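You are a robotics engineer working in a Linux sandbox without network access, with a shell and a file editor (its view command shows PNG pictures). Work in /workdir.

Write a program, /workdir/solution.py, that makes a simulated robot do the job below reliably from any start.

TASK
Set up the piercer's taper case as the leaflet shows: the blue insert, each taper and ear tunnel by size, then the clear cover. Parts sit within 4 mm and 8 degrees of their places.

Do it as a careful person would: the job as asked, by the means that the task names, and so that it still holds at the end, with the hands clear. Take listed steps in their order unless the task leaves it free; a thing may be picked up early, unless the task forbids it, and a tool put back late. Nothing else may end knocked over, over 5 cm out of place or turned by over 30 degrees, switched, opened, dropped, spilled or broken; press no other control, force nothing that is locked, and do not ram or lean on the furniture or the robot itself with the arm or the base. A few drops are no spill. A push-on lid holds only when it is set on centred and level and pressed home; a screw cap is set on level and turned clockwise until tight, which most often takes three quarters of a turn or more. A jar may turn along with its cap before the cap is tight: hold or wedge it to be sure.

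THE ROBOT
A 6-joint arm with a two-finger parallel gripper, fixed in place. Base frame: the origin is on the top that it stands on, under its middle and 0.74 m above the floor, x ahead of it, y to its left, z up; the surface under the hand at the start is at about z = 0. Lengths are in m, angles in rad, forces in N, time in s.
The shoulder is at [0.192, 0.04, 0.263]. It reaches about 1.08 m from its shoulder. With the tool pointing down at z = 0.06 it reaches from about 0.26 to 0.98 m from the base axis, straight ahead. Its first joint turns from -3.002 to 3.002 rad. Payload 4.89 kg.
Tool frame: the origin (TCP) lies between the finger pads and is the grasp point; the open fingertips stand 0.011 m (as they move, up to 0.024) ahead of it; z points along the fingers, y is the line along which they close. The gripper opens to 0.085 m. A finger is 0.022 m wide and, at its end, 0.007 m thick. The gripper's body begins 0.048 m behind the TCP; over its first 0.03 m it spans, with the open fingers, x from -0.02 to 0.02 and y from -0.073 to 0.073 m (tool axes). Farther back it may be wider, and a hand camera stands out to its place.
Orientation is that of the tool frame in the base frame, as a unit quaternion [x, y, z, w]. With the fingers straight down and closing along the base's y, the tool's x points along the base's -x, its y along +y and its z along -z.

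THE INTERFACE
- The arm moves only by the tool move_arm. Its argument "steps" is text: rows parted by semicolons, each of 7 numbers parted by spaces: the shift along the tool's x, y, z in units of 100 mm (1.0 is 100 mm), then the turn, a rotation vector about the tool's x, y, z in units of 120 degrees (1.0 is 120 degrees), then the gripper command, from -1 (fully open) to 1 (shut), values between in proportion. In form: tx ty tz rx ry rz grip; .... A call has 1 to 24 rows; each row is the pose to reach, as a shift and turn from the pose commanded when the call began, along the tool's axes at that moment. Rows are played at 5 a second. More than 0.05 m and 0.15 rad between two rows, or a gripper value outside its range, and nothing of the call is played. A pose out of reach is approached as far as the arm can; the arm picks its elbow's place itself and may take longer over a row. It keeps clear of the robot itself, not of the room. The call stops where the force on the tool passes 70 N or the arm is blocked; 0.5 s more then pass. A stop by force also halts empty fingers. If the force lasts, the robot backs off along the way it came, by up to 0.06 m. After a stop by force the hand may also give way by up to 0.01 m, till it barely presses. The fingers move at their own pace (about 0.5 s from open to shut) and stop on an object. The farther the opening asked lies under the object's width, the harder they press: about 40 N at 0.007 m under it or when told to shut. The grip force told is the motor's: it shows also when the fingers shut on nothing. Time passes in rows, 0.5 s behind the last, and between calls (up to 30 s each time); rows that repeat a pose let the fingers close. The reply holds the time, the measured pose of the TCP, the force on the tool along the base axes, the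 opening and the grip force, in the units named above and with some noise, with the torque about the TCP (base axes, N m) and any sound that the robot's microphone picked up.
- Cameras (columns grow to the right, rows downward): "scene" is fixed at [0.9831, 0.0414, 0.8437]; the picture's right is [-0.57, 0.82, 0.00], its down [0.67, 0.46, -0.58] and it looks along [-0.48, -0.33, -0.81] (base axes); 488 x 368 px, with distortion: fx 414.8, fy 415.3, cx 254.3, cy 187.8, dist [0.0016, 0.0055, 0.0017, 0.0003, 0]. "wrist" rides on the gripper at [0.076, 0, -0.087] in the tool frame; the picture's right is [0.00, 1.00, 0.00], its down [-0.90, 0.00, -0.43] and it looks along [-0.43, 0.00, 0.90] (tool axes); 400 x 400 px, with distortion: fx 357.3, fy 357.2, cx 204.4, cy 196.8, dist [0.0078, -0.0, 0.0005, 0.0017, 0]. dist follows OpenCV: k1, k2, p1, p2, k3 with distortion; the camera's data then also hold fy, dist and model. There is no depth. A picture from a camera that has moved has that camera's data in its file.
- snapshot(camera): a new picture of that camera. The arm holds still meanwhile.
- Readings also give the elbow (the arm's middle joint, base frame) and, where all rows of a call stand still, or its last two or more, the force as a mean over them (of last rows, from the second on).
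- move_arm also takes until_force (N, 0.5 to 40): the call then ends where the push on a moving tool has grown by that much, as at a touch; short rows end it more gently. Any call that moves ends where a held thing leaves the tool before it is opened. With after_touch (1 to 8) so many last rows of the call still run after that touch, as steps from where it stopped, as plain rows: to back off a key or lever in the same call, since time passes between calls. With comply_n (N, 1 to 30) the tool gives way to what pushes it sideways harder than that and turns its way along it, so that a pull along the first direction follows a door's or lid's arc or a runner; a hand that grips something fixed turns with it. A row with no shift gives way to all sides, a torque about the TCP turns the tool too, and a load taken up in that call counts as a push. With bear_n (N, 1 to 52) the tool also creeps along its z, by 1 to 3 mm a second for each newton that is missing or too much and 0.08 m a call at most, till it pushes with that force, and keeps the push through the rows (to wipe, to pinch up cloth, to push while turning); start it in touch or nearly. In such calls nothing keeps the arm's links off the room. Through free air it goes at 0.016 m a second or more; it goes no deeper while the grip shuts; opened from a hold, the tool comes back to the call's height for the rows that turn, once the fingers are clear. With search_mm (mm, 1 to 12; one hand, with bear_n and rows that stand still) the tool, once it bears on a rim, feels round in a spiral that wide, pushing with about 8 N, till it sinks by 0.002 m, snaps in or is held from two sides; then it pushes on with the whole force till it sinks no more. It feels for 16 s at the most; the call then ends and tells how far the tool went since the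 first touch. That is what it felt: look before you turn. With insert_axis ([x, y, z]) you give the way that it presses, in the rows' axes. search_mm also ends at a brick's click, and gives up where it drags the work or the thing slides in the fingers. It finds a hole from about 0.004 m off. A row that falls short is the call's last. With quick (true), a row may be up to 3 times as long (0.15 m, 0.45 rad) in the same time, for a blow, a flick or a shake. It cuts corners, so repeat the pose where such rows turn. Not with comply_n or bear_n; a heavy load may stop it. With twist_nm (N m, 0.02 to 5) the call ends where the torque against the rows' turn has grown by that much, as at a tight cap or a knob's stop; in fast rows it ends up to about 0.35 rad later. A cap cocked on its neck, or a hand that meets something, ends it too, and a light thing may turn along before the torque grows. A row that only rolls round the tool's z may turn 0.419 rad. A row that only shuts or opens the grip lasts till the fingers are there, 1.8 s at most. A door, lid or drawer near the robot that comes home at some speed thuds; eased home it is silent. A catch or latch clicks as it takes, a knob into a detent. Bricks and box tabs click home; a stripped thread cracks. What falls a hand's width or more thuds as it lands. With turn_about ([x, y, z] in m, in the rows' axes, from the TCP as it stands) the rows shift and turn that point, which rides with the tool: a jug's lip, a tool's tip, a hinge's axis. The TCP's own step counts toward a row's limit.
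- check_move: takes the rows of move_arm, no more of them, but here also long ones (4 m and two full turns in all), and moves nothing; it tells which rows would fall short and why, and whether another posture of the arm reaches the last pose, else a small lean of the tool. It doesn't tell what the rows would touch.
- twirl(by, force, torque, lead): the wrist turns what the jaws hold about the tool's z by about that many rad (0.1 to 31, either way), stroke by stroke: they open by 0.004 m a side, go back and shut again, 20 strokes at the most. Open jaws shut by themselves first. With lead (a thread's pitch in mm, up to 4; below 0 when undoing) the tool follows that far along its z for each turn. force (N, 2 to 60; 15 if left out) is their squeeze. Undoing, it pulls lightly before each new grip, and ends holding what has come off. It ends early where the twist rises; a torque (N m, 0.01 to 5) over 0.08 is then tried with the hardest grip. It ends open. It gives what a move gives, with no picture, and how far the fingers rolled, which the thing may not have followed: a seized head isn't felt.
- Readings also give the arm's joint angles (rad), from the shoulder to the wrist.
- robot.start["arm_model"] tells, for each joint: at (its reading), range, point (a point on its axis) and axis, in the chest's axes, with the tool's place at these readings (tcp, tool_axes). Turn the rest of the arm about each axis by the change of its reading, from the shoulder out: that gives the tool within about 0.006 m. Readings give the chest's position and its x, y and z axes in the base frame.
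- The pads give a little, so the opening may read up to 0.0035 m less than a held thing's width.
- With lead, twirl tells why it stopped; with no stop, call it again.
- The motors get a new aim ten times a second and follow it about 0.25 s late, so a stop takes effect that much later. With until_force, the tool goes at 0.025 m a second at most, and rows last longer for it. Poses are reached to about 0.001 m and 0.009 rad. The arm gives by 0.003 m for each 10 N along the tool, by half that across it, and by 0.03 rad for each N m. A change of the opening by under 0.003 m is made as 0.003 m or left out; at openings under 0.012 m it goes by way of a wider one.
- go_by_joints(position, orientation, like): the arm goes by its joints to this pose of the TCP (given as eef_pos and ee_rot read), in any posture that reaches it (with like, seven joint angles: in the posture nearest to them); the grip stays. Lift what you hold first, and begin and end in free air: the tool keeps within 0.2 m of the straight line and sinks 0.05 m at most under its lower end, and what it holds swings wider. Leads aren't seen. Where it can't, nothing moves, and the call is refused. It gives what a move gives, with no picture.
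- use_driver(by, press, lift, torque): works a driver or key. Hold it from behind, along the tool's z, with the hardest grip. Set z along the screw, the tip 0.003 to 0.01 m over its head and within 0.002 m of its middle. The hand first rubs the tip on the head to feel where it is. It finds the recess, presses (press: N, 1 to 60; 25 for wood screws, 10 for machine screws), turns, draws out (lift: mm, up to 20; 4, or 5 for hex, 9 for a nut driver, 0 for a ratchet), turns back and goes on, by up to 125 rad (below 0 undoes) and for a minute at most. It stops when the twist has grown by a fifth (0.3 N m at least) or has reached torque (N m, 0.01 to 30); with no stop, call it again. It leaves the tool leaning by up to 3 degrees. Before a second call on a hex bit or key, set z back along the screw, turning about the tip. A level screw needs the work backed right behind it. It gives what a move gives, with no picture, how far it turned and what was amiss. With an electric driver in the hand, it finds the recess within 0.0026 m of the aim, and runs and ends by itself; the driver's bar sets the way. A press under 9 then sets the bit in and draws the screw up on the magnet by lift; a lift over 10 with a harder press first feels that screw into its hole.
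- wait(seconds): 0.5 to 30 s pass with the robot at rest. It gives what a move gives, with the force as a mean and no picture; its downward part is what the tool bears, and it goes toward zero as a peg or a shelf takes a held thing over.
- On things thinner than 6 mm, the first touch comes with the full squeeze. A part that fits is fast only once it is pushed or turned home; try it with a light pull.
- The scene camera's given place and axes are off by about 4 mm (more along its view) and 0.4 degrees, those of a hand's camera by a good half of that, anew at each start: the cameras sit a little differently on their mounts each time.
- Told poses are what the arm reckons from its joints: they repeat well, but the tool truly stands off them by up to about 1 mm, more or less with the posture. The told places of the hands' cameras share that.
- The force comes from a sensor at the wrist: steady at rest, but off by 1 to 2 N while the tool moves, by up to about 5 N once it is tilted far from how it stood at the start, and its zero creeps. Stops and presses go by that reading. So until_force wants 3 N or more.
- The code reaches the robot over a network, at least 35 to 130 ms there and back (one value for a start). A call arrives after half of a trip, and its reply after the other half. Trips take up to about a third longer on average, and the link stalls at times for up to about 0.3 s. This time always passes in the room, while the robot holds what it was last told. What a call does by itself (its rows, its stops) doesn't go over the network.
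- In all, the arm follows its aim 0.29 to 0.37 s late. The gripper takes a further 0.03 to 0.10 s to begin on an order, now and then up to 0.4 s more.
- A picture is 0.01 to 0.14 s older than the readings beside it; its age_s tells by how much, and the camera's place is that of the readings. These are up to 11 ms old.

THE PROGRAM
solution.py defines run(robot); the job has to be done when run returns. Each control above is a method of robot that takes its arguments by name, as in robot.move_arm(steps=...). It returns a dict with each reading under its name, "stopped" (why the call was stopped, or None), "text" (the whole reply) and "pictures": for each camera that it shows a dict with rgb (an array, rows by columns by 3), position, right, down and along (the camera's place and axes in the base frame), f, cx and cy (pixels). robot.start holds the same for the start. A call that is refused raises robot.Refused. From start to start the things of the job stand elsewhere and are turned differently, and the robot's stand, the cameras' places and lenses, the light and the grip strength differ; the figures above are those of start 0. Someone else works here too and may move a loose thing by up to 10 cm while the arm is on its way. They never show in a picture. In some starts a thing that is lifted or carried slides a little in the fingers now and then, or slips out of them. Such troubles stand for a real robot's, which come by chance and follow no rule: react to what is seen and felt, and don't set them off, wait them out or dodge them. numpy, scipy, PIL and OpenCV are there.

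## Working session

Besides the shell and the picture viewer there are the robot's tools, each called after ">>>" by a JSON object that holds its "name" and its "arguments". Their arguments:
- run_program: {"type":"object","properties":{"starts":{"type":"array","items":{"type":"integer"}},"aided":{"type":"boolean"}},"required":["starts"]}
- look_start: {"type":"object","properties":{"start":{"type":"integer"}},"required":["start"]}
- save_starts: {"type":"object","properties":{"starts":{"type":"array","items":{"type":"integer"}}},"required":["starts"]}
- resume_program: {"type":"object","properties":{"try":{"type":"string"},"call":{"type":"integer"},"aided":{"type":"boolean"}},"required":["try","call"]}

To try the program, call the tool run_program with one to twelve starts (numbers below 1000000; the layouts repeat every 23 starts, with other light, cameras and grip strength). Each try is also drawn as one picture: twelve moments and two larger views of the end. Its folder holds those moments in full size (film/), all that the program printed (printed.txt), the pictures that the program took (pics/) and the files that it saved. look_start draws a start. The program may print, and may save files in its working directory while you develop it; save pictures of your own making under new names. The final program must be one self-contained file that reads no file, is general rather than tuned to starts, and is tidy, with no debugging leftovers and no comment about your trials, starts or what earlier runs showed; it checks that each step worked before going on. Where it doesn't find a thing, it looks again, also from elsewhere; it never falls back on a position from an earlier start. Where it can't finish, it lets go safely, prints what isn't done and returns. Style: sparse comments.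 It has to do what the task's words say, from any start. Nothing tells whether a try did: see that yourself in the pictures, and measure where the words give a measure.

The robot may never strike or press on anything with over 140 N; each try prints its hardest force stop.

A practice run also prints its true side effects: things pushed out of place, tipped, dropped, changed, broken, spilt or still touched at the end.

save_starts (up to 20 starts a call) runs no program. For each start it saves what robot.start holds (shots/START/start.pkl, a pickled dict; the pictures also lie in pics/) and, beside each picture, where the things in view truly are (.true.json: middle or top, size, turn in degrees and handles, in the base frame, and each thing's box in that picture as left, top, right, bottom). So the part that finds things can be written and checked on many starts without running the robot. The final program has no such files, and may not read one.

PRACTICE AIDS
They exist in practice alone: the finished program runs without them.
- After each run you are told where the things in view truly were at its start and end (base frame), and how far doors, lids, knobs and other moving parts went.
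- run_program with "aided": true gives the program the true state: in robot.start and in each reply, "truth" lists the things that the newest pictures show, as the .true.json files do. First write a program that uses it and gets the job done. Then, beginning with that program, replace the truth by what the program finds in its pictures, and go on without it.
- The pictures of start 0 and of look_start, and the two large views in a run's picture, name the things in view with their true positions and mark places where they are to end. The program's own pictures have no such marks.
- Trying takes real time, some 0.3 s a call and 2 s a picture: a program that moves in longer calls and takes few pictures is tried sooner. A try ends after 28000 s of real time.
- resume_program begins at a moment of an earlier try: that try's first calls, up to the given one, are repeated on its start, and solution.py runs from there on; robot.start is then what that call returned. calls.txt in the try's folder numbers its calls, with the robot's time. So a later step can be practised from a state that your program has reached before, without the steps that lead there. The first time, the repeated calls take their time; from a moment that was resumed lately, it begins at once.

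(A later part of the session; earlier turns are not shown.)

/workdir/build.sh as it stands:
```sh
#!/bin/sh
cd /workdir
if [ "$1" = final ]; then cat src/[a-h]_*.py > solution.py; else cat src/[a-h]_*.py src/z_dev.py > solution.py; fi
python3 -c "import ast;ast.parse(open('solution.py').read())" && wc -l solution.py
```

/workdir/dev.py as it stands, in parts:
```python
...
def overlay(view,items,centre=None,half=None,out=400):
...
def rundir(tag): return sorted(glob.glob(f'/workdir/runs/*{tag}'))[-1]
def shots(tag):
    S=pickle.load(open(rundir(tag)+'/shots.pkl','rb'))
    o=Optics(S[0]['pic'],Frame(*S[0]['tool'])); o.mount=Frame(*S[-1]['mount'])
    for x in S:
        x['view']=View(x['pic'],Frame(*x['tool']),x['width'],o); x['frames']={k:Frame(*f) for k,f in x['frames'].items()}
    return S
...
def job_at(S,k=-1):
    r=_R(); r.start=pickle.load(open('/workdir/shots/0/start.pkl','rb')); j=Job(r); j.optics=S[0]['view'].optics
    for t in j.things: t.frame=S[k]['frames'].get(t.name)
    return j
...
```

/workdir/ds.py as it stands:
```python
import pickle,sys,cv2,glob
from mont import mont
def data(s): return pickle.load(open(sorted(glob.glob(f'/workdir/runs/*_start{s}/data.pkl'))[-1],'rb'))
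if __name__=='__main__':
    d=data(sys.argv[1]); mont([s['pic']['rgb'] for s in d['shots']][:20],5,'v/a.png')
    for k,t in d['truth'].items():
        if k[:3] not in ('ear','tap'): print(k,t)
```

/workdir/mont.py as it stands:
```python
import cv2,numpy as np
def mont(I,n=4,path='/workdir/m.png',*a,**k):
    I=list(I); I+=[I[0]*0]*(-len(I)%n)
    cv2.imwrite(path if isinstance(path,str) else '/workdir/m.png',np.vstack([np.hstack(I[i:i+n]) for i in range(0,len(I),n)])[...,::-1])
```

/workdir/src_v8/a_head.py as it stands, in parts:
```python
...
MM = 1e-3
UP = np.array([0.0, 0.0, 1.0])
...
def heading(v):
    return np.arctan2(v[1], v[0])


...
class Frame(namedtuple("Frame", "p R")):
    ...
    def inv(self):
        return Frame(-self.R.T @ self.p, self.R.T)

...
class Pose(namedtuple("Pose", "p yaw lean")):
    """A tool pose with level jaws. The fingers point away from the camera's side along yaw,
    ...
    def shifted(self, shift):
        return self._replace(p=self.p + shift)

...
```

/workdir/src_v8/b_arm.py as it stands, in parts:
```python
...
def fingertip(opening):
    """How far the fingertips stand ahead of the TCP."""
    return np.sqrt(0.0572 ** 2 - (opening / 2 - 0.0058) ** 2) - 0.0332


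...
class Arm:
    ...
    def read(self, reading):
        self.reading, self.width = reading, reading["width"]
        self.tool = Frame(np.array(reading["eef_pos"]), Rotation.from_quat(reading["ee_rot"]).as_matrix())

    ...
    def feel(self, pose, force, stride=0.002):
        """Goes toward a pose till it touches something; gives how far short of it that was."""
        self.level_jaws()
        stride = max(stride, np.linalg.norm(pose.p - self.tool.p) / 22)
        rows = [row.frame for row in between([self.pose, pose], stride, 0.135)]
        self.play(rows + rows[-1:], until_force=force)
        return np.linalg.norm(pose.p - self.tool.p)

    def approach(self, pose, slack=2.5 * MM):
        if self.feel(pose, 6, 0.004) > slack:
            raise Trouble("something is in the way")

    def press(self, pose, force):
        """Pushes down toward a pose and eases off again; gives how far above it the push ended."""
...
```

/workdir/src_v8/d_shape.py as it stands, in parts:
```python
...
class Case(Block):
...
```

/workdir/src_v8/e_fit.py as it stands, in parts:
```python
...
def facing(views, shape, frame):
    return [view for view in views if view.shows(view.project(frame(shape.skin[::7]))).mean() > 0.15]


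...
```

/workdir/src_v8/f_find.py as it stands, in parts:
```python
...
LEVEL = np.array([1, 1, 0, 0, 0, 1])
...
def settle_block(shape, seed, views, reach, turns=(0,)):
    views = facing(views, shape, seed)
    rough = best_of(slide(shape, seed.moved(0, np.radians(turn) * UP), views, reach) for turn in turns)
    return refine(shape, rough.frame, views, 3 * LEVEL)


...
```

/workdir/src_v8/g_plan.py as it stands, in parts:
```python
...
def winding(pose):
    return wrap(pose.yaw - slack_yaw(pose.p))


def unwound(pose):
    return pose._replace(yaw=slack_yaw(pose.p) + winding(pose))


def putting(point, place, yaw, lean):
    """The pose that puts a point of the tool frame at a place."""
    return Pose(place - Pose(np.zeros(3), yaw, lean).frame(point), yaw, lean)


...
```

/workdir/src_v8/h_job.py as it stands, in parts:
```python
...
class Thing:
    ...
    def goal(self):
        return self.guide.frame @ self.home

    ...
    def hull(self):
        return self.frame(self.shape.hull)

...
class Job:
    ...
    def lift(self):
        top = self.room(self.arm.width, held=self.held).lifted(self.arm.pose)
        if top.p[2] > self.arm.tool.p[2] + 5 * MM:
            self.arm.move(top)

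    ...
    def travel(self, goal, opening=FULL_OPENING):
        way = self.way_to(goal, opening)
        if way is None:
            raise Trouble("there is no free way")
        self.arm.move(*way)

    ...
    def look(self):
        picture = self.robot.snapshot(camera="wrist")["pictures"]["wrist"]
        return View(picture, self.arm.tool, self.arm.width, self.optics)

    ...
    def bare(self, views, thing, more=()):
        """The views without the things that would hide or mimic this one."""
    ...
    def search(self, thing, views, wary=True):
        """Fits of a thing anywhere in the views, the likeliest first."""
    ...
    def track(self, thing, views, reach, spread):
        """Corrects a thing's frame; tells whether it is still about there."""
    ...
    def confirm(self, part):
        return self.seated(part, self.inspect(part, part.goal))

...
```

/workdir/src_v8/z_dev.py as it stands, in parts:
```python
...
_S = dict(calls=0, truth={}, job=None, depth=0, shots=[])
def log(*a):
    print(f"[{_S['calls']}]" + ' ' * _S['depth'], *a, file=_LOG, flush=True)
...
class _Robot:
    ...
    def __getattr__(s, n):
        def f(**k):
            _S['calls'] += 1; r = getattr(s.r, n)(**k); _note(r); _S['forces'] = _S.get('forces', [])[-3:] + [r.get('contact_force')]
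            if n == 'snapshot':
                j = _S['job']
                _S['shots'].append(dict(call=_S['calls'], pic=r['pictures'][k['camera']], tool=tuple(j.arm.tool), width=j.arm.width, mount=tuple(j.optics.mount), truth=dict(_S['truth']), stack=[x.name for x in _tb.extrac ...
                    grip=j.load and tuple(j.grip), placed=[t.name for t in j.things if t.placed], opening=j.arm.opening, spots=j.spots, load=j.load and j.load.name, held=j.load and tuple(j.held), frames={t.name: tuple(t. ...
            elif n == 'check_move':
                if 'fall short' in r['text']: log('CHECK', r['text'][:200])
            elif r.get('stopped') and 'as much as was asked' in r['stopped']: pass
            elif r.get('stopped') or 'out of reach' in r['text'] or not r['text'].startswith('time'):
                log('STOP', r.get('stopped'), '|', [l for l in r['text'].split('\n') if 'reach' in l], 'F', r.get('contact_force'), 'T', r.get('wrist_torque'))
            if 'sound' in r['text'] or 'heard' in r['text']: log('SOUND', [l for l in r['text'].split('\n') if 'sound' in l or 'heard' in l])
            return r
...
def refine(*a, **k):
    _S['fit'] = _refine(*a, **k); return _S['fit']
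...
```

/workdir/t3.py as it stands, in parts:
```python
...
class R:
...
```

```bash
cd /workdir && sed -n 36,56p runs/038_start169/log.txt | cut -c1-220; cat > t46.py <<'E'
from dev import *
import re
for d in sorted(sum((glob.glob(f'runs/{a}_*/log.txt') for a in sys.argv[1:]),[])):
    txt=open(d).read(); X=shots(d.split('/')[1])
    for name in ('insert',):
        for m in re.finditer(r'\[(\d+)\] +seated %s (\w+)'%name,txt):
            k=[i for i,x in enumerate(X) if x['call']<=int(m.group(1))][-1]
            j=job_at(X,k); t=getattr(j,name)
            views=[x['view'] for x in X[k-2:k+1]]
            j.track(j.case,views,3*MM,2*LEVEL)
            V=facing(j.bare(views,t),t.shape,t.goal)
            fit=settle_block(t.shape,t.goal,V,3*MM,(-1.5,0,1.5))
            free=refine(t.shape,fit.frame,V,[3]*6,reaches=(4,4,3,2,1.5,1.5))
            free2=refine(t.shape,free.frame,V,[3]*6,reaches=(3,2,1.5,1.5))
            tr=X[k]['truth'][name]
            foot=t.shape.hull[:8:2]
            print(d.split('/')[1],m.group(2),f'q {fit.quality:.2f} {free.quality:.2f} {free2.quality:.2f}','true z',tr['centre'][2],'tilt',tr['tilt'],'rise',np.round((t.goal.inv()@free.frame)(foot)[:,2]*1e3,1),np.round((t.goal.inv()@free2.frame)(foot)[:,2]*1e3,1),'off',np.round((t.goal.inv()@free2.frame)(t.shape.middle*UP)[:2]*1e3,1))
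E
time python3 t46.py 028 036 037 038
```

```text
[61]  pick insert t=130.6 cpu=41
[61]   chose (700.5,-324.7,29.5) yaw -0 lean 0 gap 10.0
[64]   track insert True q 0.90 (700.6,-325.3,7.5) yaw 179.8 tilt 0.0 err [ 0.6 -0.3 -0.5] true yaw 180.0 tilt 0
[67]   opening 0.0 -> 38.1 40.6
[67]  place insert t=145.3 cpu=41
[67]   chose (642.6,-154.8,33.9) yaw -95 lean 0 gap 3.6
[67]   way (2, 'level 55')
[71]   hold slid 0.0 [ 0.2 -0.  29.9] lean 0.1 w 38.1 (642.3,-155.5,62.2) yaw 84.9 tilt 0.4 err [ 0.3 -0.5  0.2] true yaw 85.0 tilt 0
[71]   track case True q 0.81 (664.3,-157.2,7.0) yaw 84.6 tilt 0.0 err [ 0.3 -0.2  0. ] true yaw 85.0 tilt 0
[73]   hold slid 0.0 [ 0.2 -0.  29.9] lean 0.1 w 38.1 (642.8,-154.0,51.6) yaw 84.6 tilt 0.2 err [ 0.8  0.  -0.4] true yaw 85.0 tilt 0
[73]   track case True q 0.77 (664.4,-157.0,7.0) yaw 84.6 tilt 0.0 err [ 0.4 -0.   0. ] true yaw 85.0 tilt 0
[79]   tucked [-0.9, 0.9, 3.1] [-0.05, 0.07, 0.0]
[80]   feel 4 off [-0.1  0.1  2. ] mrad [ 1.2 -2.3 -1.7] F [0.1, 0.3, 1.1] T [0.01, 0.11, 0.11]
[82]   press 20 0.8 [[-6.0, 1.6, 19.9], [0.2, -0.3, -3.5]]
[83]   opening 44.4 -> 44.9 0.0
[84]   released
[90]  track case True q 0.75 (665.7,-155.1,7.0) yaw 84.6 tilt 0.0 err [ 0.7 -0.1  0. ] true yaw 85.0 tilt 0
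[90]   settle insert q 0.77 (642.6,-154.0,11.5) yaw 84.6 tilt 0.0 err [ 0.6  0.  -2.5] true yaw 85.0 tilt 3
[90]  seated insert True q 0.81 (642.6,-154.0,11.5) yaw 84.6 tilt 0.0 err [ 0.6  0.  -2.5] true yaw 85.0 tilt 3 off [-1.   1.1  0. ]
[90] install 10 mm taper t=189.4 cpu=42
[96]   settle 10 mm taper q 0.54 (962.5,-177.4,40.6) tilt 0 err [ 0.5  0.6 -0.4] true tilt 0
028_start100 True q 0.82 0.81 0.81 true z 0.012 tilt 0 rise [ 0.6 -0.6 -0.2 -1.4] [ 0.7 -0.6 -0.2 -1.4] off [-0.8 -0.9]
028_start101 True q 0.77 0.75 0.75 true z 0.012 tilt 0 rise [-0.2 -0.3 -1.  -1.1] [-0.2 -0.3 -1.  -1.1] off [-0.4 -0.9]
028_start102 True q 0.82 0.81 0.81 true z 0.012 tilt 0 rise [-0.4 -0.5 -0.6 -0.7] [-0.4 -0.5 -0.6 -0.7] off [-0.1 -0.4]
028_start103 True q 0.87 0.87 0.87 true z 0.012 tilt 0 rise [-0.4  0.1 -0.9 -0.4] [-0.4  0.1 -0.9 -0.4] off [-0.1 -0.3]
028_start92 True q 0.81 0.80 0.80 true z 0.012 tilt 0 rise [-0.3 -0.3 -0.5 -0.6] [-0.3 -0.3 -0.5 -0.6] off [-0.7 -0.2]
028_start93 True q 0.77 0.76 0.76 true z 0.012 tilt 0 rise [-0.5 -0.5 -0.7 -0.7] [-0.5 -0.5 -0.7 -0.7] off [-1.  -0.7]
028_start94 True q 0.80 0.80 0.80 true z 0.012 tilt 0 rise [-0.5  0.1 -0.6 -0. ] [-0.5  0.1 -0.7 -0. ] off [-0.9  0.3]
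028_start95 True q 0.82 0.82 0.82 true z 0.012 tilt 0 rise [ 0.6  0.2  0.1 -0.4] [ 0.6  0.2  0.1 -0.4] off [ 0.4 -0.9]
028_start96 True q 0.78 0.77 0.77 true z 0.012 tilt 0 rise [-0.7 -0.9 -0.5 -0.7] [-0.7 -1.  -0.5 -0.8] off [-0.8 -0.9]
028_start97 True q 0.80 0.79 0.79 true z 0.012 tilt 0 rise [-1.  -0.4 -1.3 -0.8] [-1.  -0.4 -1.3 -0.8] off [-1.1 -0.4]
028_start98 True q 0.79 0.79 0.79 true z 0.012 tilt 0 rise [-0.4  0.  -0.6 -0.1] [-0.4  0.  -0.6 -0.1] off [-0.7 -0.2]
028_start99 True q 0.82 0.82 0.82 true z 0.012 tilt 0 rise [-0.5  0.1 -0.7 -0.1] [-0.5  0.1 -0.7 -0.1] off [ 0.8 -0.2]
036_start139 True q 0.79 0.77 0.77 true z 0.012 tilt 0 rise [-0.1 -1.1 -1.2 -2.2] [-0.1 -1.2 -1.1 -2.2] off [-0.8 -0.8]
036_start140 True q 0.80 0.80 0.80 true z 0.012 tilt 0 rise [-0.2  0.4 -0.1  0.4] [-0.2  0.4 -0.1  0.4] off [-0.8  0.3]
036_start141 True q 0.84 0.84 0.84 true z 0.012 tilt 0 rise [-0.1 -0.2 -0.4 -0.5] [-0.1 -0.2 -0.3 -0.5] off [ 0.  -0.3]
036_start142 True q 0.82 0.81 0.81 true z 0.012 tilt 0 rise [-0.2 -0.5 -0.2 -0.5] [-0.2 -0.5 -0.2 -0.5] off [-0.8 -0.8]
036_start143 True q 0.80 0.80 0.80 true z 0.012 tilt 0 rise [ 0.2 -0.3  0.  -0.6] [ 0.3 -0.4  0.  -0.6] off [-0.7 -0.4]
036_start144 True q 0.79 0.79 0.79 true z 0.012 tilt 0 rise [ 1.2  1.5 -0.8 -0.5] [ 1.2  1.5 -0.8 -0.5] off [-0.5 -0.3]
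036_start145 True q 0.82 0.82 0.82 true z 0.012 tilt 0 rise [ 0.2  0.5 -0.5 -0.1] [ 0.1  0.6 -0.5 -0.1] off [0.9 0.3]
036_start146 True q 0.85 0.86 0.86 true z 0.012 tilt 0 rise [ 1.3  1.2 -0.3 -0.3] [ 1.3  1.2 -0.3 -0.3] off [-0.7 -0.8]
036_start147 True q 0.81 0.81 0.81 true z 0.012 tilt 0 rise [ 0.3 -0.6  0.3 -0.6] [ 0.3 -0.6  0.3 -0.6] off [ 0.1 -0.9]
036_start148 True q 0.84 0.84 0.84 true z 0.012 tilt 0 rise [ 0.2  1.  -0.7  0. ] [ 0.2  1.  -0.7  0.1] off [0.3 0.2]
036_start149 True q 0.83 0.83 0.83 true z 0.012 tilt 0 rise [ 0.2  1.3 -1.   0.1] [ 0.1  1.3 -1.1  0.1] off [0.9 0.2]
036_start150 True q 0.82 0.82 0.82 true z 0.012 tilt 0 rise [-0.4  0.4 -0.7  0.1] [-0.4  0.4 -0.7  0.1] off [-0.   0.9]
037_start151 True q 0.82 0.83 0.83 true z 0.012 tilt 0 rise [ 0.5  1.5 -0.8  0.2] [ 0.5  1.6 -0.9  0.2] off [-0.   0.6]
037_start152 True q 0.87 0.87 0.87 true z 0.012 tilt 0 rise [-0.5 -0.2 -0.2  0. ] [-0.5 -0.2 -0.3  0.1] off [0.4 0.1]
037_start153 True q 0.81 0.80 0.80 true z 0.012 tilt 0 rise [ 0.1  0.7 -1.1 -0.5] [ 0.1  0.7 -1.1 -0.5] off [-0.5 -0.6]
037_start154 True q 0.83 0.84 0.84 true z 0.012 tilt 0 rise [ 1.5  1.3 -0.5 -0.8] [ 1.5  1.3 -0.5 -0.8] off [0.6 0.7]
037_start155 True q 0.80 0.79 0.79 true z 0.012 tilt 0 rise [ 0.4  0.6 -1.  -0.9] [ 0.4  0.6 -1.  -0.9] off [-0.8 -0.3]
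037_start157 True q 0.87 0.86 0.86 true z 0.012 tilt 0 rise [-1.2 -0.  -0.9  0.2] [-1.2 -0.  -0.9  0.3] off [-0.6 -0.6]
037_start158 True q 0.84 0.84 0.84 true z 0.012 tilt 0 rise [-0.8  0.4 -0.9  0.3] [-0.9  0.5 -1.   0.4] off [ 0.2 -0.2]
037_start159 True q 0.85 0.85 0.85 true z 0.012 tilt 0 rise [ 0.2  1.3 -0.9  0.2] [ 0.1  1.3 -0.9  0.3] off [-0.6  0.1]
037_start160 False q 0.79 0.85 0.85 true z 0.013 tilt 5 rise [ 3.3  0.1  2.9 -0.3] [ 3.4 -0.   3.  -0.4] off [-0.   1.3]
037_start160 False q 0.80 0.87 0.87 true z 0.013 tilt 5 rise [ 4.  -0.   3.8 -0.3] [ 4.2 -0.1  4.  -0.3] off [-0.2  1.3]
037_start160 True q 0.86 0.87 0.87 true z 0.013 tilt 4 rise [ 2.8 -0.3  2.8 -0.4] [ 2.9 -0.3  2.9 -0.4] off [ 0.  -0.2]
037_start161 True q 0.82 0.82 0.82 true z 0.012 tilt 0 rise [ 0.6  0.8 -0.4 -0.2] [ 0.6  0.8 -0.4 -0.2] off [-0.2 -0.3]
037_start162 True q 0.80 0.79 0.79 true z 0.012 tilt 0 rise [-0.2 -0.5 -0.7 -1. ] [-0.2 -0.6 -0.7 -1. ] off [-0.9 -0.7]
038_start153 True q 0.81 0.81 0.81 true z 0.012 tilt 1 rise [ 1.   0.7 -0.6 -0.8] [ 1.   0.7 -0.5 -0.9] off [-0.8 -0.8]
038_start156 True q 0.83 0.82 0.82 true z 0.012 tilt 0 rise [-1.2  0.3 -1.5  0. ] [-1.2  0.3 -1.5  0.1] off [ 0.6 -0.4]
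038_start163 True q 0.79 0.79 0.79 true z 0.012 tilt 0 rise [-0.4 -0.8 -0.2 -0.6] [-0.4 -0.8 -0.2 -0.6] off [-0.6  0. ]
038_start164 True q 0.83 0.83 0.83 true z 0.012 tilt 0 rise [ 0.6  1.  -0.9 -0.6] [ 0.6  1.  -1.  -0.5] off [ 0.3 -0.9]
038_start165 True q 0.79 0.78 0.78 true z 0.012 tilt 0 rise [-0.4 -0.7 -0.4 -0.7] [-0.4 -0.7 -0.4 -0.7] off [-0.9 -0.8]
038_start166 True q 0.81 0.81 0.81 true z 0.012 tilt 0 rise [ 1.   1.1 -0.6 -0.4] [ 1.   1.1 -0.6 -0.4] off [-0.4 -0.1]
038_start167 True q 0.79 0.79 0.79 true z 0.012 tilt 0 rise [-0.2  0.6 -0.6  0.2] [-0.3  0.6 -0.7  0.2] off [-0.1  0.1]
038_start168 True q 0.81 0.81 0.81 true z 0.012 tilt 0 rise [ 0.4 -0.  -0.5 -0.9] [ 0.4 -0.  -0.5 -1. ] off [0.9 0. ]
038_start169 True q 0.77 0.81 0.81 true z 0.014 tilt 3 rise [2.  1.1 2.4 1.5] [2.1 1.1 2.4 1.4] off [-0.6  1.2]
038_start170 True q 0.79 0.78 0.78 true z 0.012 tilt 0 rise [-0.4 -1.1 -0.6 -1.3] [-0.4 -1.2 -0.6 -1.4] off [-0.7 -1. ]
038_start171 True q 0.80 0.79 0.79 true z 0.012 tilt 0 rise [-0.7 -0.9 -0.6 -0.8] [-0.7 -0.9 -0.6 -0.8] off [-0.3  0.2]
038_start172 True q 0.79 0.80 0.80 true z 0.012 tilt 0 rise [ 0.9  1.3 -0.1  0.3] [ 0.9  1.3 -0.1  0.3] off [ 0.8 -0. ]
real	0m45.625s
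user	0m43.252s
sys	0m2.234s
```

```bash
cd /workdir && sed -n '/install insert/,/install 10 mm taper/p' runs/037_start160/log.txt | cut -c1-200; grep -h -A3 "tucked" runs/03[678]*/log.txt | grep -E "tucked|feel 4|press 20" | grep -B2 "press 20" | grep -v '^--' | paste - - - | sed -E 's/ +/ /g; s/mrad \[[^]]*\]//; s/T \[[^]]*\]//' | cut -c1-190
```

```text
[53] install insert t=109.3 cpu=33
[59]   settle insert q 0.92 (691.1,-335.1,7.5) yaw 12.4 tilt 0.0 err [-0.9 -0.1 -0.5] true yaw 13.0 tilt 0
[59]  located insert (691.1,-335.1,7.5) yaw 12.4 tilt 0.0 err [-0.9 -0.1 -0.5] true yaw 13.0 tilt 0
[61]  track cover True q 0.66 (423.2,-334.8,58.0) yaw 177.8 tilt 0.0 err [-0.8 -0.8 -0. ] true yaw 178.0 tilt 0
[61]  pick insert t=124.8 cpu=34
[61]   chose (691.1,-335.1,29.5) yaw 12 lean 0 gap 21.6
[64]   track insert True q 0.90 (691.7,-335.3,7.5) yaw 12.4 tilt 0.0 err [-0.3 -0.3 -0.5] true yaw 13.0 tilt 0
[67]   opening 0.0 -> 38.1 39.6
[67]  place insert t=138.7 cpu=34
[67]   chose (668.6,-119.2,33.0) yaw 45 lean 0 gap 3.6
[67]   way (2, 'level 55')
[71]   hold slid -0.0 [-0.1  0.  29. ] lean 0.1 w 38.1 (668.3,-119.1,62.1) yaw 45.2 tilt 0.2 err [ 0.3 -0.1 -0.9] true yaw 45.0 tilt 0
[71]   track case True q 0.78 (684.2,-134.7,7.0) yaw 44.9 tilt 0.0 err [ 0.2 -0.7  0. ] true yaw 45.0 tilt 0
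[73]   hold slid 0.0 [-0.1  0.  29. ] lean 0.1 w 38.1 (668.6,-119.4,52.0) yaw 44.7 tilt 0.5 err [-0.4 -0.4  0. ] true yaw 45.0 tilt 0
[73]   track case True q 0.75 (684.4,-134.8,7.0) yaw 44.8 tilt 0.0 err [ 0.4 -0.8  0. ] true yaw 45.0 tilt 0
[79]   tucked [0.6, 0.3, -0.3] [-0.22, 0.13, -0.03]
[80]   feel 4 off [0.3 0.8 2.5] mrad [-1.9  1.4 -1.6] F [0.5, -0.1, 0.1] T [-0.07, 0.05, -0.08]
[81]   TRUTH case moved [0.684, -0.133, 0.007] -> [0.686, -0.135, 0.007] tilt 0
[82]   press 20 -1.0 [[-1.9, 1.0, 14.1], [1.4, 0.2, 1.7]]
[83]   opening 44.7 -> 45.3 0.0
[84]   released
[90]  track case True q 0.81 (685.2,-135.4,7.0) yaw 44.8 tilt 0.0 err [-0.8 -0.4  0. ] true yaw 45.0 tilt 0
[90]   settle insert q 0.85 (668.9,-119.1,13.0) yaw 44.8 tilt 4.8 err [-0.1 -0.1 -0. ] true yaw 45.0 tilt 5
[90]  seated insert False q 0.85 (669.3,-119.1,10.6) yaw 44.9 tilt 0.3 err [ 0.3 -0.1 -2.4] true yaw 45.0 tilt 5 off [ 0.2  0.8 -0.9]
[90]  TROUBLE in install : the insert does not stay in its place w 85.2 at [601.9 -51.  204.8]
[90] install insert t=180.9 cpu=35
[96]  track case True q 0.82 (685.3,-135.5,7.0) yaw 44.8 tilt 0.0 err [-0.7 -0.5  0. ] true yaw 45.0 tilt 0
[96]   settle insert q 0.87 (669.0,-119.4,13.3) yaw 44.8 tilt 6.1 err [ 0.  -0.4  0.3] true yaw 45.0 tilt 5
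[96]  seated insert False q 0.87 (669.3,-119.1,10.6) yaw 44.9 tilt 0.3 err [ 0.3 -0.1 -2.4] true yaw 45.0 tilt 5 off [ 0.2  0.9 -0.9]
[102]   settle insert q 0.87 (669.1,-119.2,13.2) yaw 44.8 tilt 6.3 err [ 0.1 -0.2  0.2] true yaw 45.0 tilt 5
[102]  located insert (669.1,-119.2,13.2) yaw 44.8 tilt 6.3 err [ 0.1 -0.2  0.2] true yaw 45.0 tilt 5
[104]  track cover True q 0.76 (423.3,-335.2,58.0) yaw 177.9 tilt 0.0 err [-0.7 -1.2 -0. ] true yaw 178.0 tilt 0
[104]  pick insert t=202.7 cpu=36
[104]   chose (668.8,-118.9,35.1) yaw -135 lean 0 gap 10.0
[107]   track insert True q 0.84 (668.8,-119.4,13.2) yaw 44.7 tilt 6.3 err [-0.2 -0.4  0.2] true yaw 45.0 tilt 5
[110]   opening 0.0 -> 38.4 40.1
[110]  place insert t=216.7 cpu=36
[110]   chose (670.2,-119.5,33.7) yaw -135 lean 0 gap 3.6
[110]   way (2, 'level 55')
[112]   hold slid -0.0 [-0.5  0.  29.7] lean 0.2 w 38.4 (669.6,-120.3,61.8) yaw 44.6 tilt 0.2 err [-0.4 -0.3 -0.2] true yaw 45.0 tilt 5
[112]   track case True q 0.81 (685.4,-135.2,7.0) yaw 44.7 tilt 0.0 err [-0.6 -0.2  0. ] true yaw 45.0 tilt 0
[114]   hold slid 0.0 [-0.5  0.  29.7] lean 0.2 w 38.4 (669.7,-119.6,51.8) yaw 44.6 tilt 0.2 err [-1.3 -0.6 -0.2] true yaw 45.0 tilt 5
[114]   track case True q 0.80 (685.2,-135.3,7.0) yaw 44.7 tilt 0.0 err [-0.8 -0.3  0. ] true yaw 45.0 tilt 0
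[120]   tucked [-0.2, -0.1, 2.5] [-0.08, 0.19, 0.28]
[121]   feel 4 off [0.5 0.8 2.3] mrad [ 2.3 -2.6 -5. ] F [-0.2, 0.2, 0.9] T [0.1, -0.01, 0.02]
[123]   press 20 1.2 [[-6.0, 1.7, 19.4], [0.0, -0.2, 0.6]]
[124]   opening 44.4 -> 44.7 0.2
[125]   released
[131]  track case True q 0.84 (685.8,-133.8,7.0) yaw 44.8 tilt 0.0 err [-0.2 -0.8  0. ] true yaw 45.0 tilt 0
[131]   settle insert q 0.86 (670.5,-118.3,11.5) yaw 44.8 tilt 0.0 err [-0.5 -0.3 -1.5] true yaw 45.0 tilt 4
[131]  seated insert True q 0.87 (670.5,-118.3,11.5) yaw 44.8 tilt 0.0 err [-0.5 -0.3 -1.5] true yaw 45.0 tilt 4 off [ 0.1 -0.2  0. ]
[131] install 10 mm taper t=255.1 cpu=37
[66] tucked [-1.5, 0.0, 2.0] [-0.22, -0.12, 0.0]	[67] feel 4 off [-0.1 0.3 1. ]  F [-2.5, 1.2, 4.0] 	[69] press 20 0.0 [[-6.4, 1.4, 24.0], [-1.8, -0.1, 4.3]]
[63] tucked [-0.4, -0.2, 2.5] [0.05, -0.05, 0.05]	[64] feel 4 off [-0.4 -0.7 1.7]  F [2.3, 1.0, -1.6] 	[66] press 20 0.4 [[-4.1, 3.0, 16.5], [1.0, 0.4, -2.7]]
[63] tucked [0.0, 0.4, 0.9] [-0.12, 0.1, -0.04]	[64] feel 4 off [-0.1 0.6 1.3]  F [0.2, 0.3, -1.9] 	[66] press 20 0.3 [[-5.6, 0.4, 16.5], [-1.1, -0.1, -1.6]]
[66] tucked [-0.7, 0.9, 2.4] [-0.21, -0.02, 0.03]	[67] feel 4 off [0. 0.1 1.5]  F [-0.5, 1.2, 0.5] 	[69] press 20 0.0 [[-5.2, 3.0, 16.7], [-0.2, 0.1, 0.6]]
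[64] tucked [0.5, -0.2, 1.0] [0.07, 0.1, 0.0]	[65] feel 4 off [-1. 0.2 1.8]  F [0.4, 0.1, 0.1] 	[67] press 20 -0.3 [[-2.2, 2.2, 17.2], [2.2, 0.7, 0.0]]
[66] tucked [-1.1, -0.8, 2.6] [0.19, -0.21, -0.01]	[67] feel 4 off [-0.5 -0.4 1.9]  F [1.2, -1.1, -2.3] 	[69] press 20 0.7 [[-5.2, 1.9, 17.4], [-0.5, -0.8, -3.7]]
[65] tucked [2.2, -0.8, 1.9] [0.19, -0.01, -0.01]	[66] feel 4 off [ 1.1 -0.1 2. ]  F [-0.2, 0.1, -0.9] 	[68] press 20 0.4 [[-5.6, 3.0, 16.6], [0.7, 1.0, -2.1]]
[65] tucked [0.6, 3.3, 2.0] [-0.23, 0.02, -0.09]	[66] feel 4 off [0.1 0.2 1.7]  F [1.4, -0.1, -2.9] 	[68] press 20 0.6 [[-2.3, 0.7, 16.0], [1.5, -0.7, -2.1]]
[67] tucked [-0.9, 1.9, 0.5] [-0.17, 0.25, 0.05]	[68] feel 4 off [0. 0.1 1.2]  F [0.8, -0.8, 0.1] 	[70] press 20 0.0 [[-5.7, 2.4, 18.5], [-0.2, -0.2, 1.3]]
[68] tucked [-0.3, -0.8, 2.5] [0.34, 0.02, -0.02]	[69] feel 4 off [ 0.9 -0.4 2.2]  F [-0.9, 0.3, 0.2] 	[71] press 20 0.5 [[-6.7, 2.4, 20.1], [1.3, -1.8, 0.2]]
[67] tucked [0.8, -0.8, 2.7] [0.1, 0.15, 0.06]	[68] feel 4 off [ 1.1 -0.9 2.1]  F [-0.1, 0.6, 0.8] 	[70] press 20 0.5 [[-5.2, 3.9, 20.4], [1.9, -0.1, -2.1]]
[66] tucked [-1.3, -0.2, 2.3] [0.2, -0.1, -0.02]	[67] feel 4 off [ 0.6 -0.3 1.6]  F [1.2, -0.6, -3.2] 	[69] press 20 -0.3 [[-3.2, 1.7, 17.7], [-0.1, -0.1, -0.1]]
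[80] tucked [-1.4, -0.4, 1.7] [-0.01, -0.39, 0.22]	[81] feel 4 off [-0.9 -0.8 2.3]  F [0.5, -0.8, -2.7] 	[83] press 20 0.2 [[-1.5, 1.9, 18.3], [0.2, -0.4, -2.6]]
[78] tucked [0.2, -0.3, 2.6] [0.25, 0.2, -0.03]	[79] feel 4 off [ 0.7 -0.2 1.3]  F [0.7, -1.0, 5.3] 	[81] press 20 -0.2 [[-3.9, 2.0, 21.2], [1.4, 0.2, 5.2]]
[159] tucked [0.2, 0.7, 0.4] [-0.22, 0.05, -0.17]	[160] feel 4 off [-0.6 0.3 1.8]  F [1.1, -1.0, -0.3] 	[162] press 20 0.3 [[-4.5, 2.0, 17.2], [0.3, -0.2, -2.3]]
[79] tucked [2.3, -1.0, 2.4] [0.29, -0.08, 0.02]	[80] feel 4 off [ 1. -0.5 2. ]  F [-0.8, -0.3, 0.8] 	[82] press 20 0.8 [[-6.6, 2.6, 21.6], [-0.1, 0.0, 1.4]]
[79] tucked [-1.9, 0.6, 2.0] [-0.01, -0.08, 0.01]	[80] feel 4 off [-0.1 -0.3 1.9]  F [1.1, -0.4, 0.9] 	[82] press 20 0.6 [[-4.1, 3.0, 18.5], [1.2, -0.1, 0.2]]
[82] tucked [1.0, -2.7, 0.3] [0.13, 0.03, 0.05]	[83] feel 4 off [0.2 0.8 0.9]  F [1.7, -0.9, 2.8] 	[85] press 20 -0.2 [[-2.2, 1.2, 20.1], [2.5, -1.0, 2.6]]
[81] tucked [-1.0, -0.4, 3.0] [0.15, -0.07, 0.03]	[82] feel 4 off [ 0.1 -0.3 1.3]  F [-0.1, -0.5, 1.4] 	[84] press 20 -0.5 [[-5.2, 3.6, 18.6], [0.0, 0.8, 0.2]]
[81] tucked [-2.1, 0.3, 0.6] [-0.13, -0.29, 0.03]	[82] feel 4 off [-0.8 -0.2 2. ]  F [-0.4, -0.3, 0.3] 	[84] press 20 0.6 [[-5.1, 2.5, 19.8], [-0.3, 0.4, 1.3]]
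[79] tucked [0.6, 0.3, -0.3] [-0.22, 0.13, -0.03]	[80] feel 4 off [0.3 0.8 2.5]  F [0.5, -0.1, 0.1] 	[82] press 20 -1.0 [[-1.9, 1.0, 14.1], [1.4, 0.2, 1.7]]
[120] tucked [-0.2, -0.1, 2.5] [-0.08, 0.19, 0.28]	[121] feel 4 off [0.5 0.8 2.3]  F [-0.2, 0.2, 0.9] 	[123] press 20 1.2 [[-6.0, 1.7, 19.4], [0.0, -0.2, 0.6]]
[78] tucked [0.2, 0.1, 0.7] [-0.01, 0.22, -0.09]	[79] feel 4 off [-0.9 0.1 1.5]  F [0.9, -0.7, -2.5] 	[81] press 20 0.3 [[-0.4, 1.6, 17.4], [1.5, -0.7, -1.8]]
[104] tucked [-1.4, 0.8, 2.5] [-0.2, -0.03, -0.05]	[105] feel 4 off [-0. 0.2 1.4]  F [-0.9, 1.1, -0.3] 	[107] press 20 0.2 [[-5.2, 2.2, 18.4], [-0.2, 0.6, -0.1]]
[79] tucked [-2.8, 2.3, 2.0] [-0.17, 0.02, 0.04]	[80] feel 4 off [-0.1 -0.2 1.4]  F [-0.5, -0.8, -0.4] 	[82] press 20 0.8 [[-4.7, 2.0, 18.2], [0.0, -0.6, -2.2]]
[80] tucked [-0.2, 0.6, 1.6] [-0.03, 0.08, -0.01]	[81] feel 4 off [0. 0.8 2.3]  F [0.6, -0.2, 0.5] 	[83] press 20 -0.5 [[-1.2, 1.3, 14.9], [3.0, -1.5, 0.8]]
[78] tucked [-0.5, 0.1, -0.7] [-0.11, -0.19, 0.04]	[79] feel 4 off [-0.6 -0.6 1.5]  F [0.9, -0.4, -1.4] 	[81] press 20 0.1 [[-4.3, 2.8, 14.9], [0.3, -0.2, -2.8]]
[78] tucked [0.5, 1.6, -0.3] [-0.38, 0.14, 0.01]	[79] feel 4 off [0.4 0.8 2.3]  F [-0.4, 0.7, 0.1] 	[81] press 20 1.0 [[-7.3, 2.2, 18.3], [-0.3, 0.4, 0.8]]
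[79] tucked [-1.1, 2.6, 2.4] [-0.28, 0.01, 0.04]	[80] feel 4 off [-0.1 0.3 1.9]  F [-1.9, 2.1, 5.6] 	[82] press 20 0.1 [[-8.9, 4.2, 23.8], [-3.9, 1.7, 6.8]]
[102] tucked [-3.6, 1.4, 1.2] [-0.14, -0.26, 0.0]	[103] feel 4 off [-0.8 0.1 2.2]  F [-0.5, 0.2, 0.3] 	[105] press 20 0.7 [[-2.0, 1.5, 18.6], [-0.2, 0.0, -1.7]]
[79] tucked [1.3, 1.5, 2.4] [0.38, 0.25, 0.04]	[80] feel 4 off [ 0.9 -0.1 2.4]  F [0.4, 0.4, 0.4] 	[82] press 20 0.5 [[-2.3, 2.6, 17.1], [2.7, -0.6, -1.4]]
[79] tucked [-0.9, 0.9, 3.1] [-0.05, 0.07, 0.0]	[80] feel 4 off [-0.1 0.1 2. ]  F [0.1, 0.3, 1.1] 	[82] press 20 0.8 [[-6.0, 1.6, 19.9], [0.2, -0.3, -3.5]]
[81] tucked [-0.3, 3.0, 2.3] [-0.07, 0.14, 0.2]	[82] feel 4 off [0. 0.4 1.3]  F [0.6, 2.9, 5.6] 	[84] press 20 -0.1 [[-5.6, 3.6, 23.3], [-1.6, 0.7, 5.1]]
[79] tucked [-1.1, -1.5, 2.2] [0.25, 0.13, -0.1]	[80] feel 4 off [0.9 0.4 1.5]  F [-0.3, -0.9, 0.0] 	[82] press 20 0.2 [[-6.0, 1.4, 15.9], [-0.2, -1.0, -2.7]]
[79] tucked [2.8, 0.6, 1.6] [0.13, 0.11, 0.03]	[80] feel 4 off [ 0.2 -0.8 2.2]  F [-0.1, 0.6, -0.1] 	[82] press 20 0.7 [[-4.2, 2.0, 19.1], [0.6, 0.6, -2.5]]
```

```bash
cd /workdir && cat > t47.py <<'E'
from dev import *
rows=[]
for tag,call in (('037_start160',90),('038_start169',90),('038_start170',90)):
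    X=shots(tag); txt=open(rundir(tag)+'/log.txt').read()
    import re
    call=int(re.search(r'\[(\d+)\] +seated insert',txt).group(1))
    k=[i for i,x in enumerate(X) if x['call']<=call][-1]
    j=job_at(X,k)
    rows.append(np.hstack([overlay(x['view'],[],j.insert.goal(7*MM*UP),140,460) for x in X[k-2:k+1]]))
cv2.imwrite('m.png',np.vstack(rows)[...,::-1])
E
python3 t47.py
```

```text
(no output)
```

View /workdir/m.png

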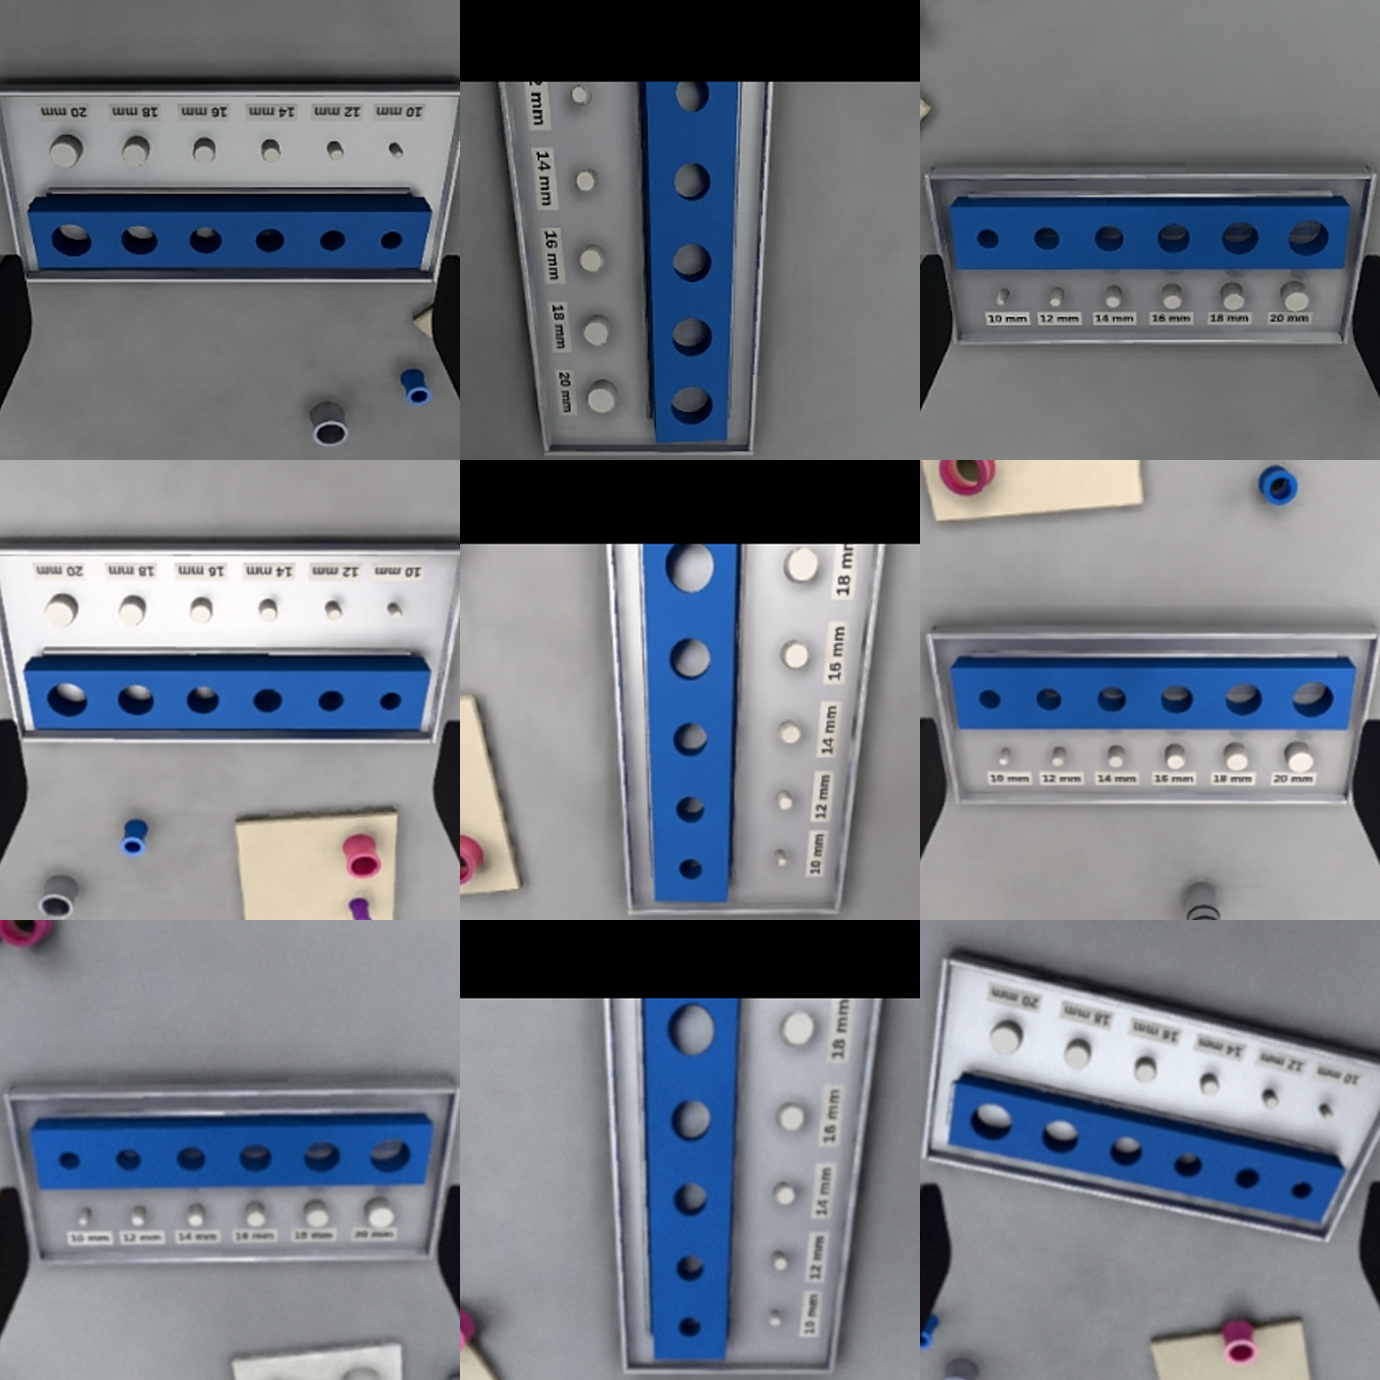

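```bash
cd /workdir && cat mkresume.py; grep -n "^ *9[01]\b" runs/038_start169/calls.txt | cut -c1-150; head -3 runs/038_start169/calls.txt | cut -c1-200
```

```text
# usage: mkresume.py runtag snapshotcall bodyfile ; resume at call snapshotcall-1 (a move)
import sys,pickle,glob,base64,subprocess,numpy as np
tag,call,body=sys.argv[1],int(sys.argv[2]),open(sys.argv[3]).read()
from dev import shots,rundir
X=shots(tag); x=[x for x in X if x['call']==call][0]
st=pickle.load(open('/workdir/shots/0/start.pkl','rb'))
L=lambda f:[np.asarray(a).tolist() for a in f]
x0=[y for y in X if y.get('spots') is not None]; x0=(x0 or X)[0]; feet=L([x0['frames']['rack'].inv()(x0['frames'][f'{10+2*i} mm taper'].p) for i in range(6)]) if 'rack' in x0['frames'] else []
state=dict(feet=feet,frames={k:L(f) for k,f in x['frames'].items()},mount=L(x['mount']),casts=L(X[0]['view'].optics.casts[:12]),load=x['load'],held=x['held'] and L(x['held']),
  placed=x.get('placed',[]),opening=x.get('opening',x['width']-.008 if x['load'] else x['width']),spots=L(x['spots']) if x.get('spots') is not None else None,model=st['arm_model'],pic={k:np.asarray(st['pictures']['wrist'][k]).tolist() for k in ('position','right','down','along')})
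subprocess.run(['./build.sh'])
open('solution.py','a').write(f'''
_STATE = {state!r}
def _resumed(robot):
    F = lambda f: Frame(*map(np.array, f)); s = _STATE
    robot.start = dict(robot.start, arm_model=s['model'], pictures=dict(wrist=s['pic'])); _S['calls'] = {call-1}
    j = Job(robot); j.optics.mount = F(s['mount']); j.optics.casts = s['casts']; j.arm.opening = s['opening']; j.spots = np.array(s['spots'])
    for t in j.things:
        t.frame = F(s['frames'][t.name]) if t.name in s['frames'] else None; t.placed = t.name in s['placed']
        if t.name == s["load"]: j.load, j.held, j.grip, j.arm.hold = t, F(s["held"]), F(s["held"]), j.arm.width
    T = {{t.name: t for t in j.things}}; a = j.arm
    if j.rack.frame is not None: j.rack.shape.add_cups(np.array(s['feet']))
    j.take_stock = lambda: None
    if j.insert.placed: j.case.shape = LinedCase()
''' + ''.join('    '+l+'\n' for l in body.split('\n')))
print('resume',rundir(tag).split('/')[-1],'at',call-1)
90:90 189.5 s snapshot
91:91 193.0 s move_arm
1 1.2 s move_arm
2 5.0 s move_arm
3 5.2 s snapshot
```

```bash
cd /workdir && cat > body.py <<'E'
j.insert.placed=False; j.case.shape=Case()
def show(tag):
    j.look(); print(tag, _S['truth']['insert']['centre'], _S['truth']['insert']['tilt'], _S['truth']['case']['centre'], a.reading['contact_force'])
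show('before')
g=j.insert.goal
for force in (10,20,35):
    pose=unwound(putting([0,0,fingertip(0)],g(15*MM*UP),heading(g.R[:,0])+(0 if abs(winding(Pose(g.p,heading(g.R[:,0]),0)))<1.6 else np.pi),0))
    j.travel(pose,0.0)
    a.approach(pose.shifted(12*MM*UP))
    print('touch',a.feel(pose,4)*1e3)
    print('press',force,a.press(pose,force)*1e3,_S['forces'][-2:])
    j.lift(); show('after')
print(j.confirm(j.insert))
E
python3 mkresume.py 038_start169 90 body.py
```

```text
1697 solution.py
resume 038_start169 at 89
```

>>> {"name": "resume_program", "arguments": {"try": "038_start169", "call": 89, "aided": true}}

```text
start 169: the program ran to its end; ended at 258 s after 28 calls; force stops 0; side effects: none; picture: runs/039_start169/film.png
truly, at the start (base frame, m): taper case middle [0.664, -0.157, 0.007], turned 85.0 degrees; taper insert middle [0.7, -0.325, 0.008], turned 180.0 degrees; taper middle [0.962, -0.178, 0.041], turned 170.0 degrees; ear tunnel middle [0.46, -0.228, 0.014], turned -180.0 degrees; taper middle [0.897, -0.225, 0.042], turned 170.0 degrees; ear tunnel middle [0.536, -0.085, 0.008], turned 117.0 degrees; taper middle [1.007, -0.245, 0.044], turned 170.0 degrees; ear tunnel middle [0.363, -0.209, 0.008], turned 97.0 degrees; taper middle [1.017, -0.188, 0.045], turned 170.0 degrees; ear tunnel middle [0.348, -0.16, 0.008], turned -119.0 degrees; taper middle [0.952, -0.235, 0.047], turned 170.0 degrees; ear tunnel middle [0.514, -0.228, 0.014], turned -180.0 degrees; taper middle [0.813, -0.135, 0.042], turned -102.0 degrees; ear tunnel middle [0.487, -0.025, 0.008], turned -84.0 degrees; case cover middle [0.439, -0.393, 0.058], turned 157.0 degrees; twine reel middle [0.34, -0.56, 0.03], turned 130.0 degrees
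truly, at the end (base frame, m): taper case middle [0.665, -0.155, 0.007], turned 85.0 degrees; taper insert middle [0.643, -0.154, 0.012], turned 85.0 degrees; taper middle [0.962, -0.178, 0.041], turned 170.0 degrees; ear tunnel middle [0.46, -0.228, 0.014], turned -180.0 degrees; taper middle [0.897, -0.225, 0.042], turned 170.0 degrees; ear tunnel middle [0.536, -0.085, 0.008], turned 117.0 degrees; taper middle [1.007, -0.245, 0.044], turned 170.0 degrees; ear tunnel middle [0.363, -0.209, 0.008], turned 97.0 degrees; taper middle [1.017, -0.188, 0.045], turned 170.0 degrees; ear tunnel middle [0.348, -0.16, 0.008], turned -119.0 degrees; taper middle [0.952, -0.235, 0.047], turned 170.0 degrees; ear tunnel middle [0.514, -0.228, 0.014], turned -180.0 degrees; taper middle [0.813, -0.135, 0.042], turned -102.0 degrees; ear tunnel middle [0.487, -0.025, 0.008], turned -84.0 degrees; case cover middle [0.439, -0.393, 0.058], turned 157.0 degrees; drip board middle [0.46, -0.201, 0.003], turned -180.0 degrees
before [0.642, -0.154, 0.014] 3 [0.665, -0.155, 0.007] [0.5, -0.3, -0.4]
touch 2.9446899199357452
press 10 1.3948157019063878 [[-1.1, -0.8, 12.1], [0.6, -0.3, 0.1]]
after [0.643, -0.154, 0.013] 0 [0.665, -0.155, 0.007] [0.3, -0.2, -0.6]
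touch 1.5070372739287154
press 20 0.29481570190638406 [[-6.6, 3.2, 22.9], [-1.6, 0.3, 5.7]]
after [0.643, -0.154, 0.012] 0 [0.665, -0.155, 0.007] [0.1, -0.1, -0.1]
touch 0.7224303658365926
press 35 -0.005184298093610651 [[-9.7, 4.7, 32.8], [0.1, -0.2, 0.9]]
after [0.643, -0.154, 0.012] 0 [0.665, -0.155, 0.007] [0.2, -0.3, -0.2]
True
```

```bash
cd /workdir && python3 mkresume.py 037_start160 90 body.py
```

```text
1697 solution.py
resume 037_start160 at 89
```

>>> {"name": "resume_program", "arguments": {"try": "037_start160", "call": 89, "aided": true}}

```text
start 160: the program ran to its end; ended at 249 s after 28 calls; force stops 0; side effects: none; picture: runs/040_start160/film.png
truly, at the start (base frame, m): taper case middle [0.684, -0.134, 0.007], turned 45.0 degrees; taper insert middle [0.692, -0.335, 0.008], turned 13.0 degrees; taper middle [0.923, -0.269, 0.041], turned -167.0 degrees; ear tunnel middle [0.46, -0.228, 0.014], turned -180.0 degrees; taper middle [0.882, -0.338, 0.042], turned -167.0 degrees; ear tunnel middle [0.499, -0.119, 0.008], turned -110.0 degrees; taper middle [0.991, -0.313, 0.044], turned -167.0 degrees; ear tunnel middle [0.412, -0.062, 0.008], turned 17.0 degrees; taper middle [0.978, -0.256, 0.045], turned -167.0 degrees; ear tunnel middle [0.386, -0.229, 0.014], turned -164.0 degrees; taper middle [0.936, -0.325, 0.047], turned -167.0 degrees; ear tunnel middle [0.514, -0.228, 0.014], turned -180.0 degrees; taper middle [0.864, -0.091, 0.042], turned 83.0 degrees; ear tunnel middle [0.513, -0.057, 0.008], turned 8.0 degrees; case cover middle [0.424, -0.334, 0.058], turned 178.0 degrees; drip board middle [0.46, -0.201, 0.003], turned -180.0 degrees
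truly, at the end (base frame, m): taper case middle [0.686, -0.135, 0.007], turned 45.0 degrees; taper insert middle [0.67, -0.119, 0.012], turned 45.0 degrees; taper middle [0.923, -0.269, 0.041], turned -167.0 degrees; ear tunnel middle [0.46, -0.228, 0.014], turned -180.0 degrees; taper middle [0.882, -0.338, 0.042], turned -167.0 degrees; ear tunnel middle [0.499, -0.119, 0.008], turned -110.0 degrees; taper middle [0.991, -0.313, 0.044], turned -167.0 degrees; taper middle [0.978, -0.256, 0.045], turned -167.0 degrees; ear tunnel middle [0.386, -0.229, 0.014], turned -164.0 degrees; taper middle [0.936, -0.325, 0.047], turned -167.0 degrees; ear tunnel middle [0.514, -0.228, 0.014], turned -180.0 degrees; taper middle [0.864, -0.091, 0.042], turned 83.0 degrees; ear tunnel middle [0.513, -0.057, 0.008], turned 8.0 degrees; case cover middle [0.424, -0.334, 0.058], turned 178.0 degrees; drip board middle [0.46, -0.201, 0.003], turned -180.0 degrees
before [0.669, -0.119, 0.013] 5 [0.686, -0.135, 0.007] [0.3, -0.1, -0.5]
touch 2.6974270804908373
press 10 1.4948157019063908 [[-1.2, -1.9, 11.7], [-0.3, -0.1, 1.2]]
after [0.67, -0.119, 0.012] 2 [0.686, -0.135, 0.007] [0.1, 0.2, -0.2]
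touch 1.619578522699892
press 20 0.5948157019063858 [[-5.1, 1.3, 18.9], [0.3, -0.7, 0.4]]
after [0.67, -0.119, 0.012] 0 [0.686, -0.135, 0.007] [0.0, 0.0, -0.2]
touch 0.924188308756002
press 35 0.39481570190638693 [[-10.4, 3.8, 34.3], [-0.4, -0.1, 3.3]]
after [0.67, -0.119, 0.012] 0 [0.686, -0.135, 0.007] [-0.1, 0.3, 0.1]
True
```

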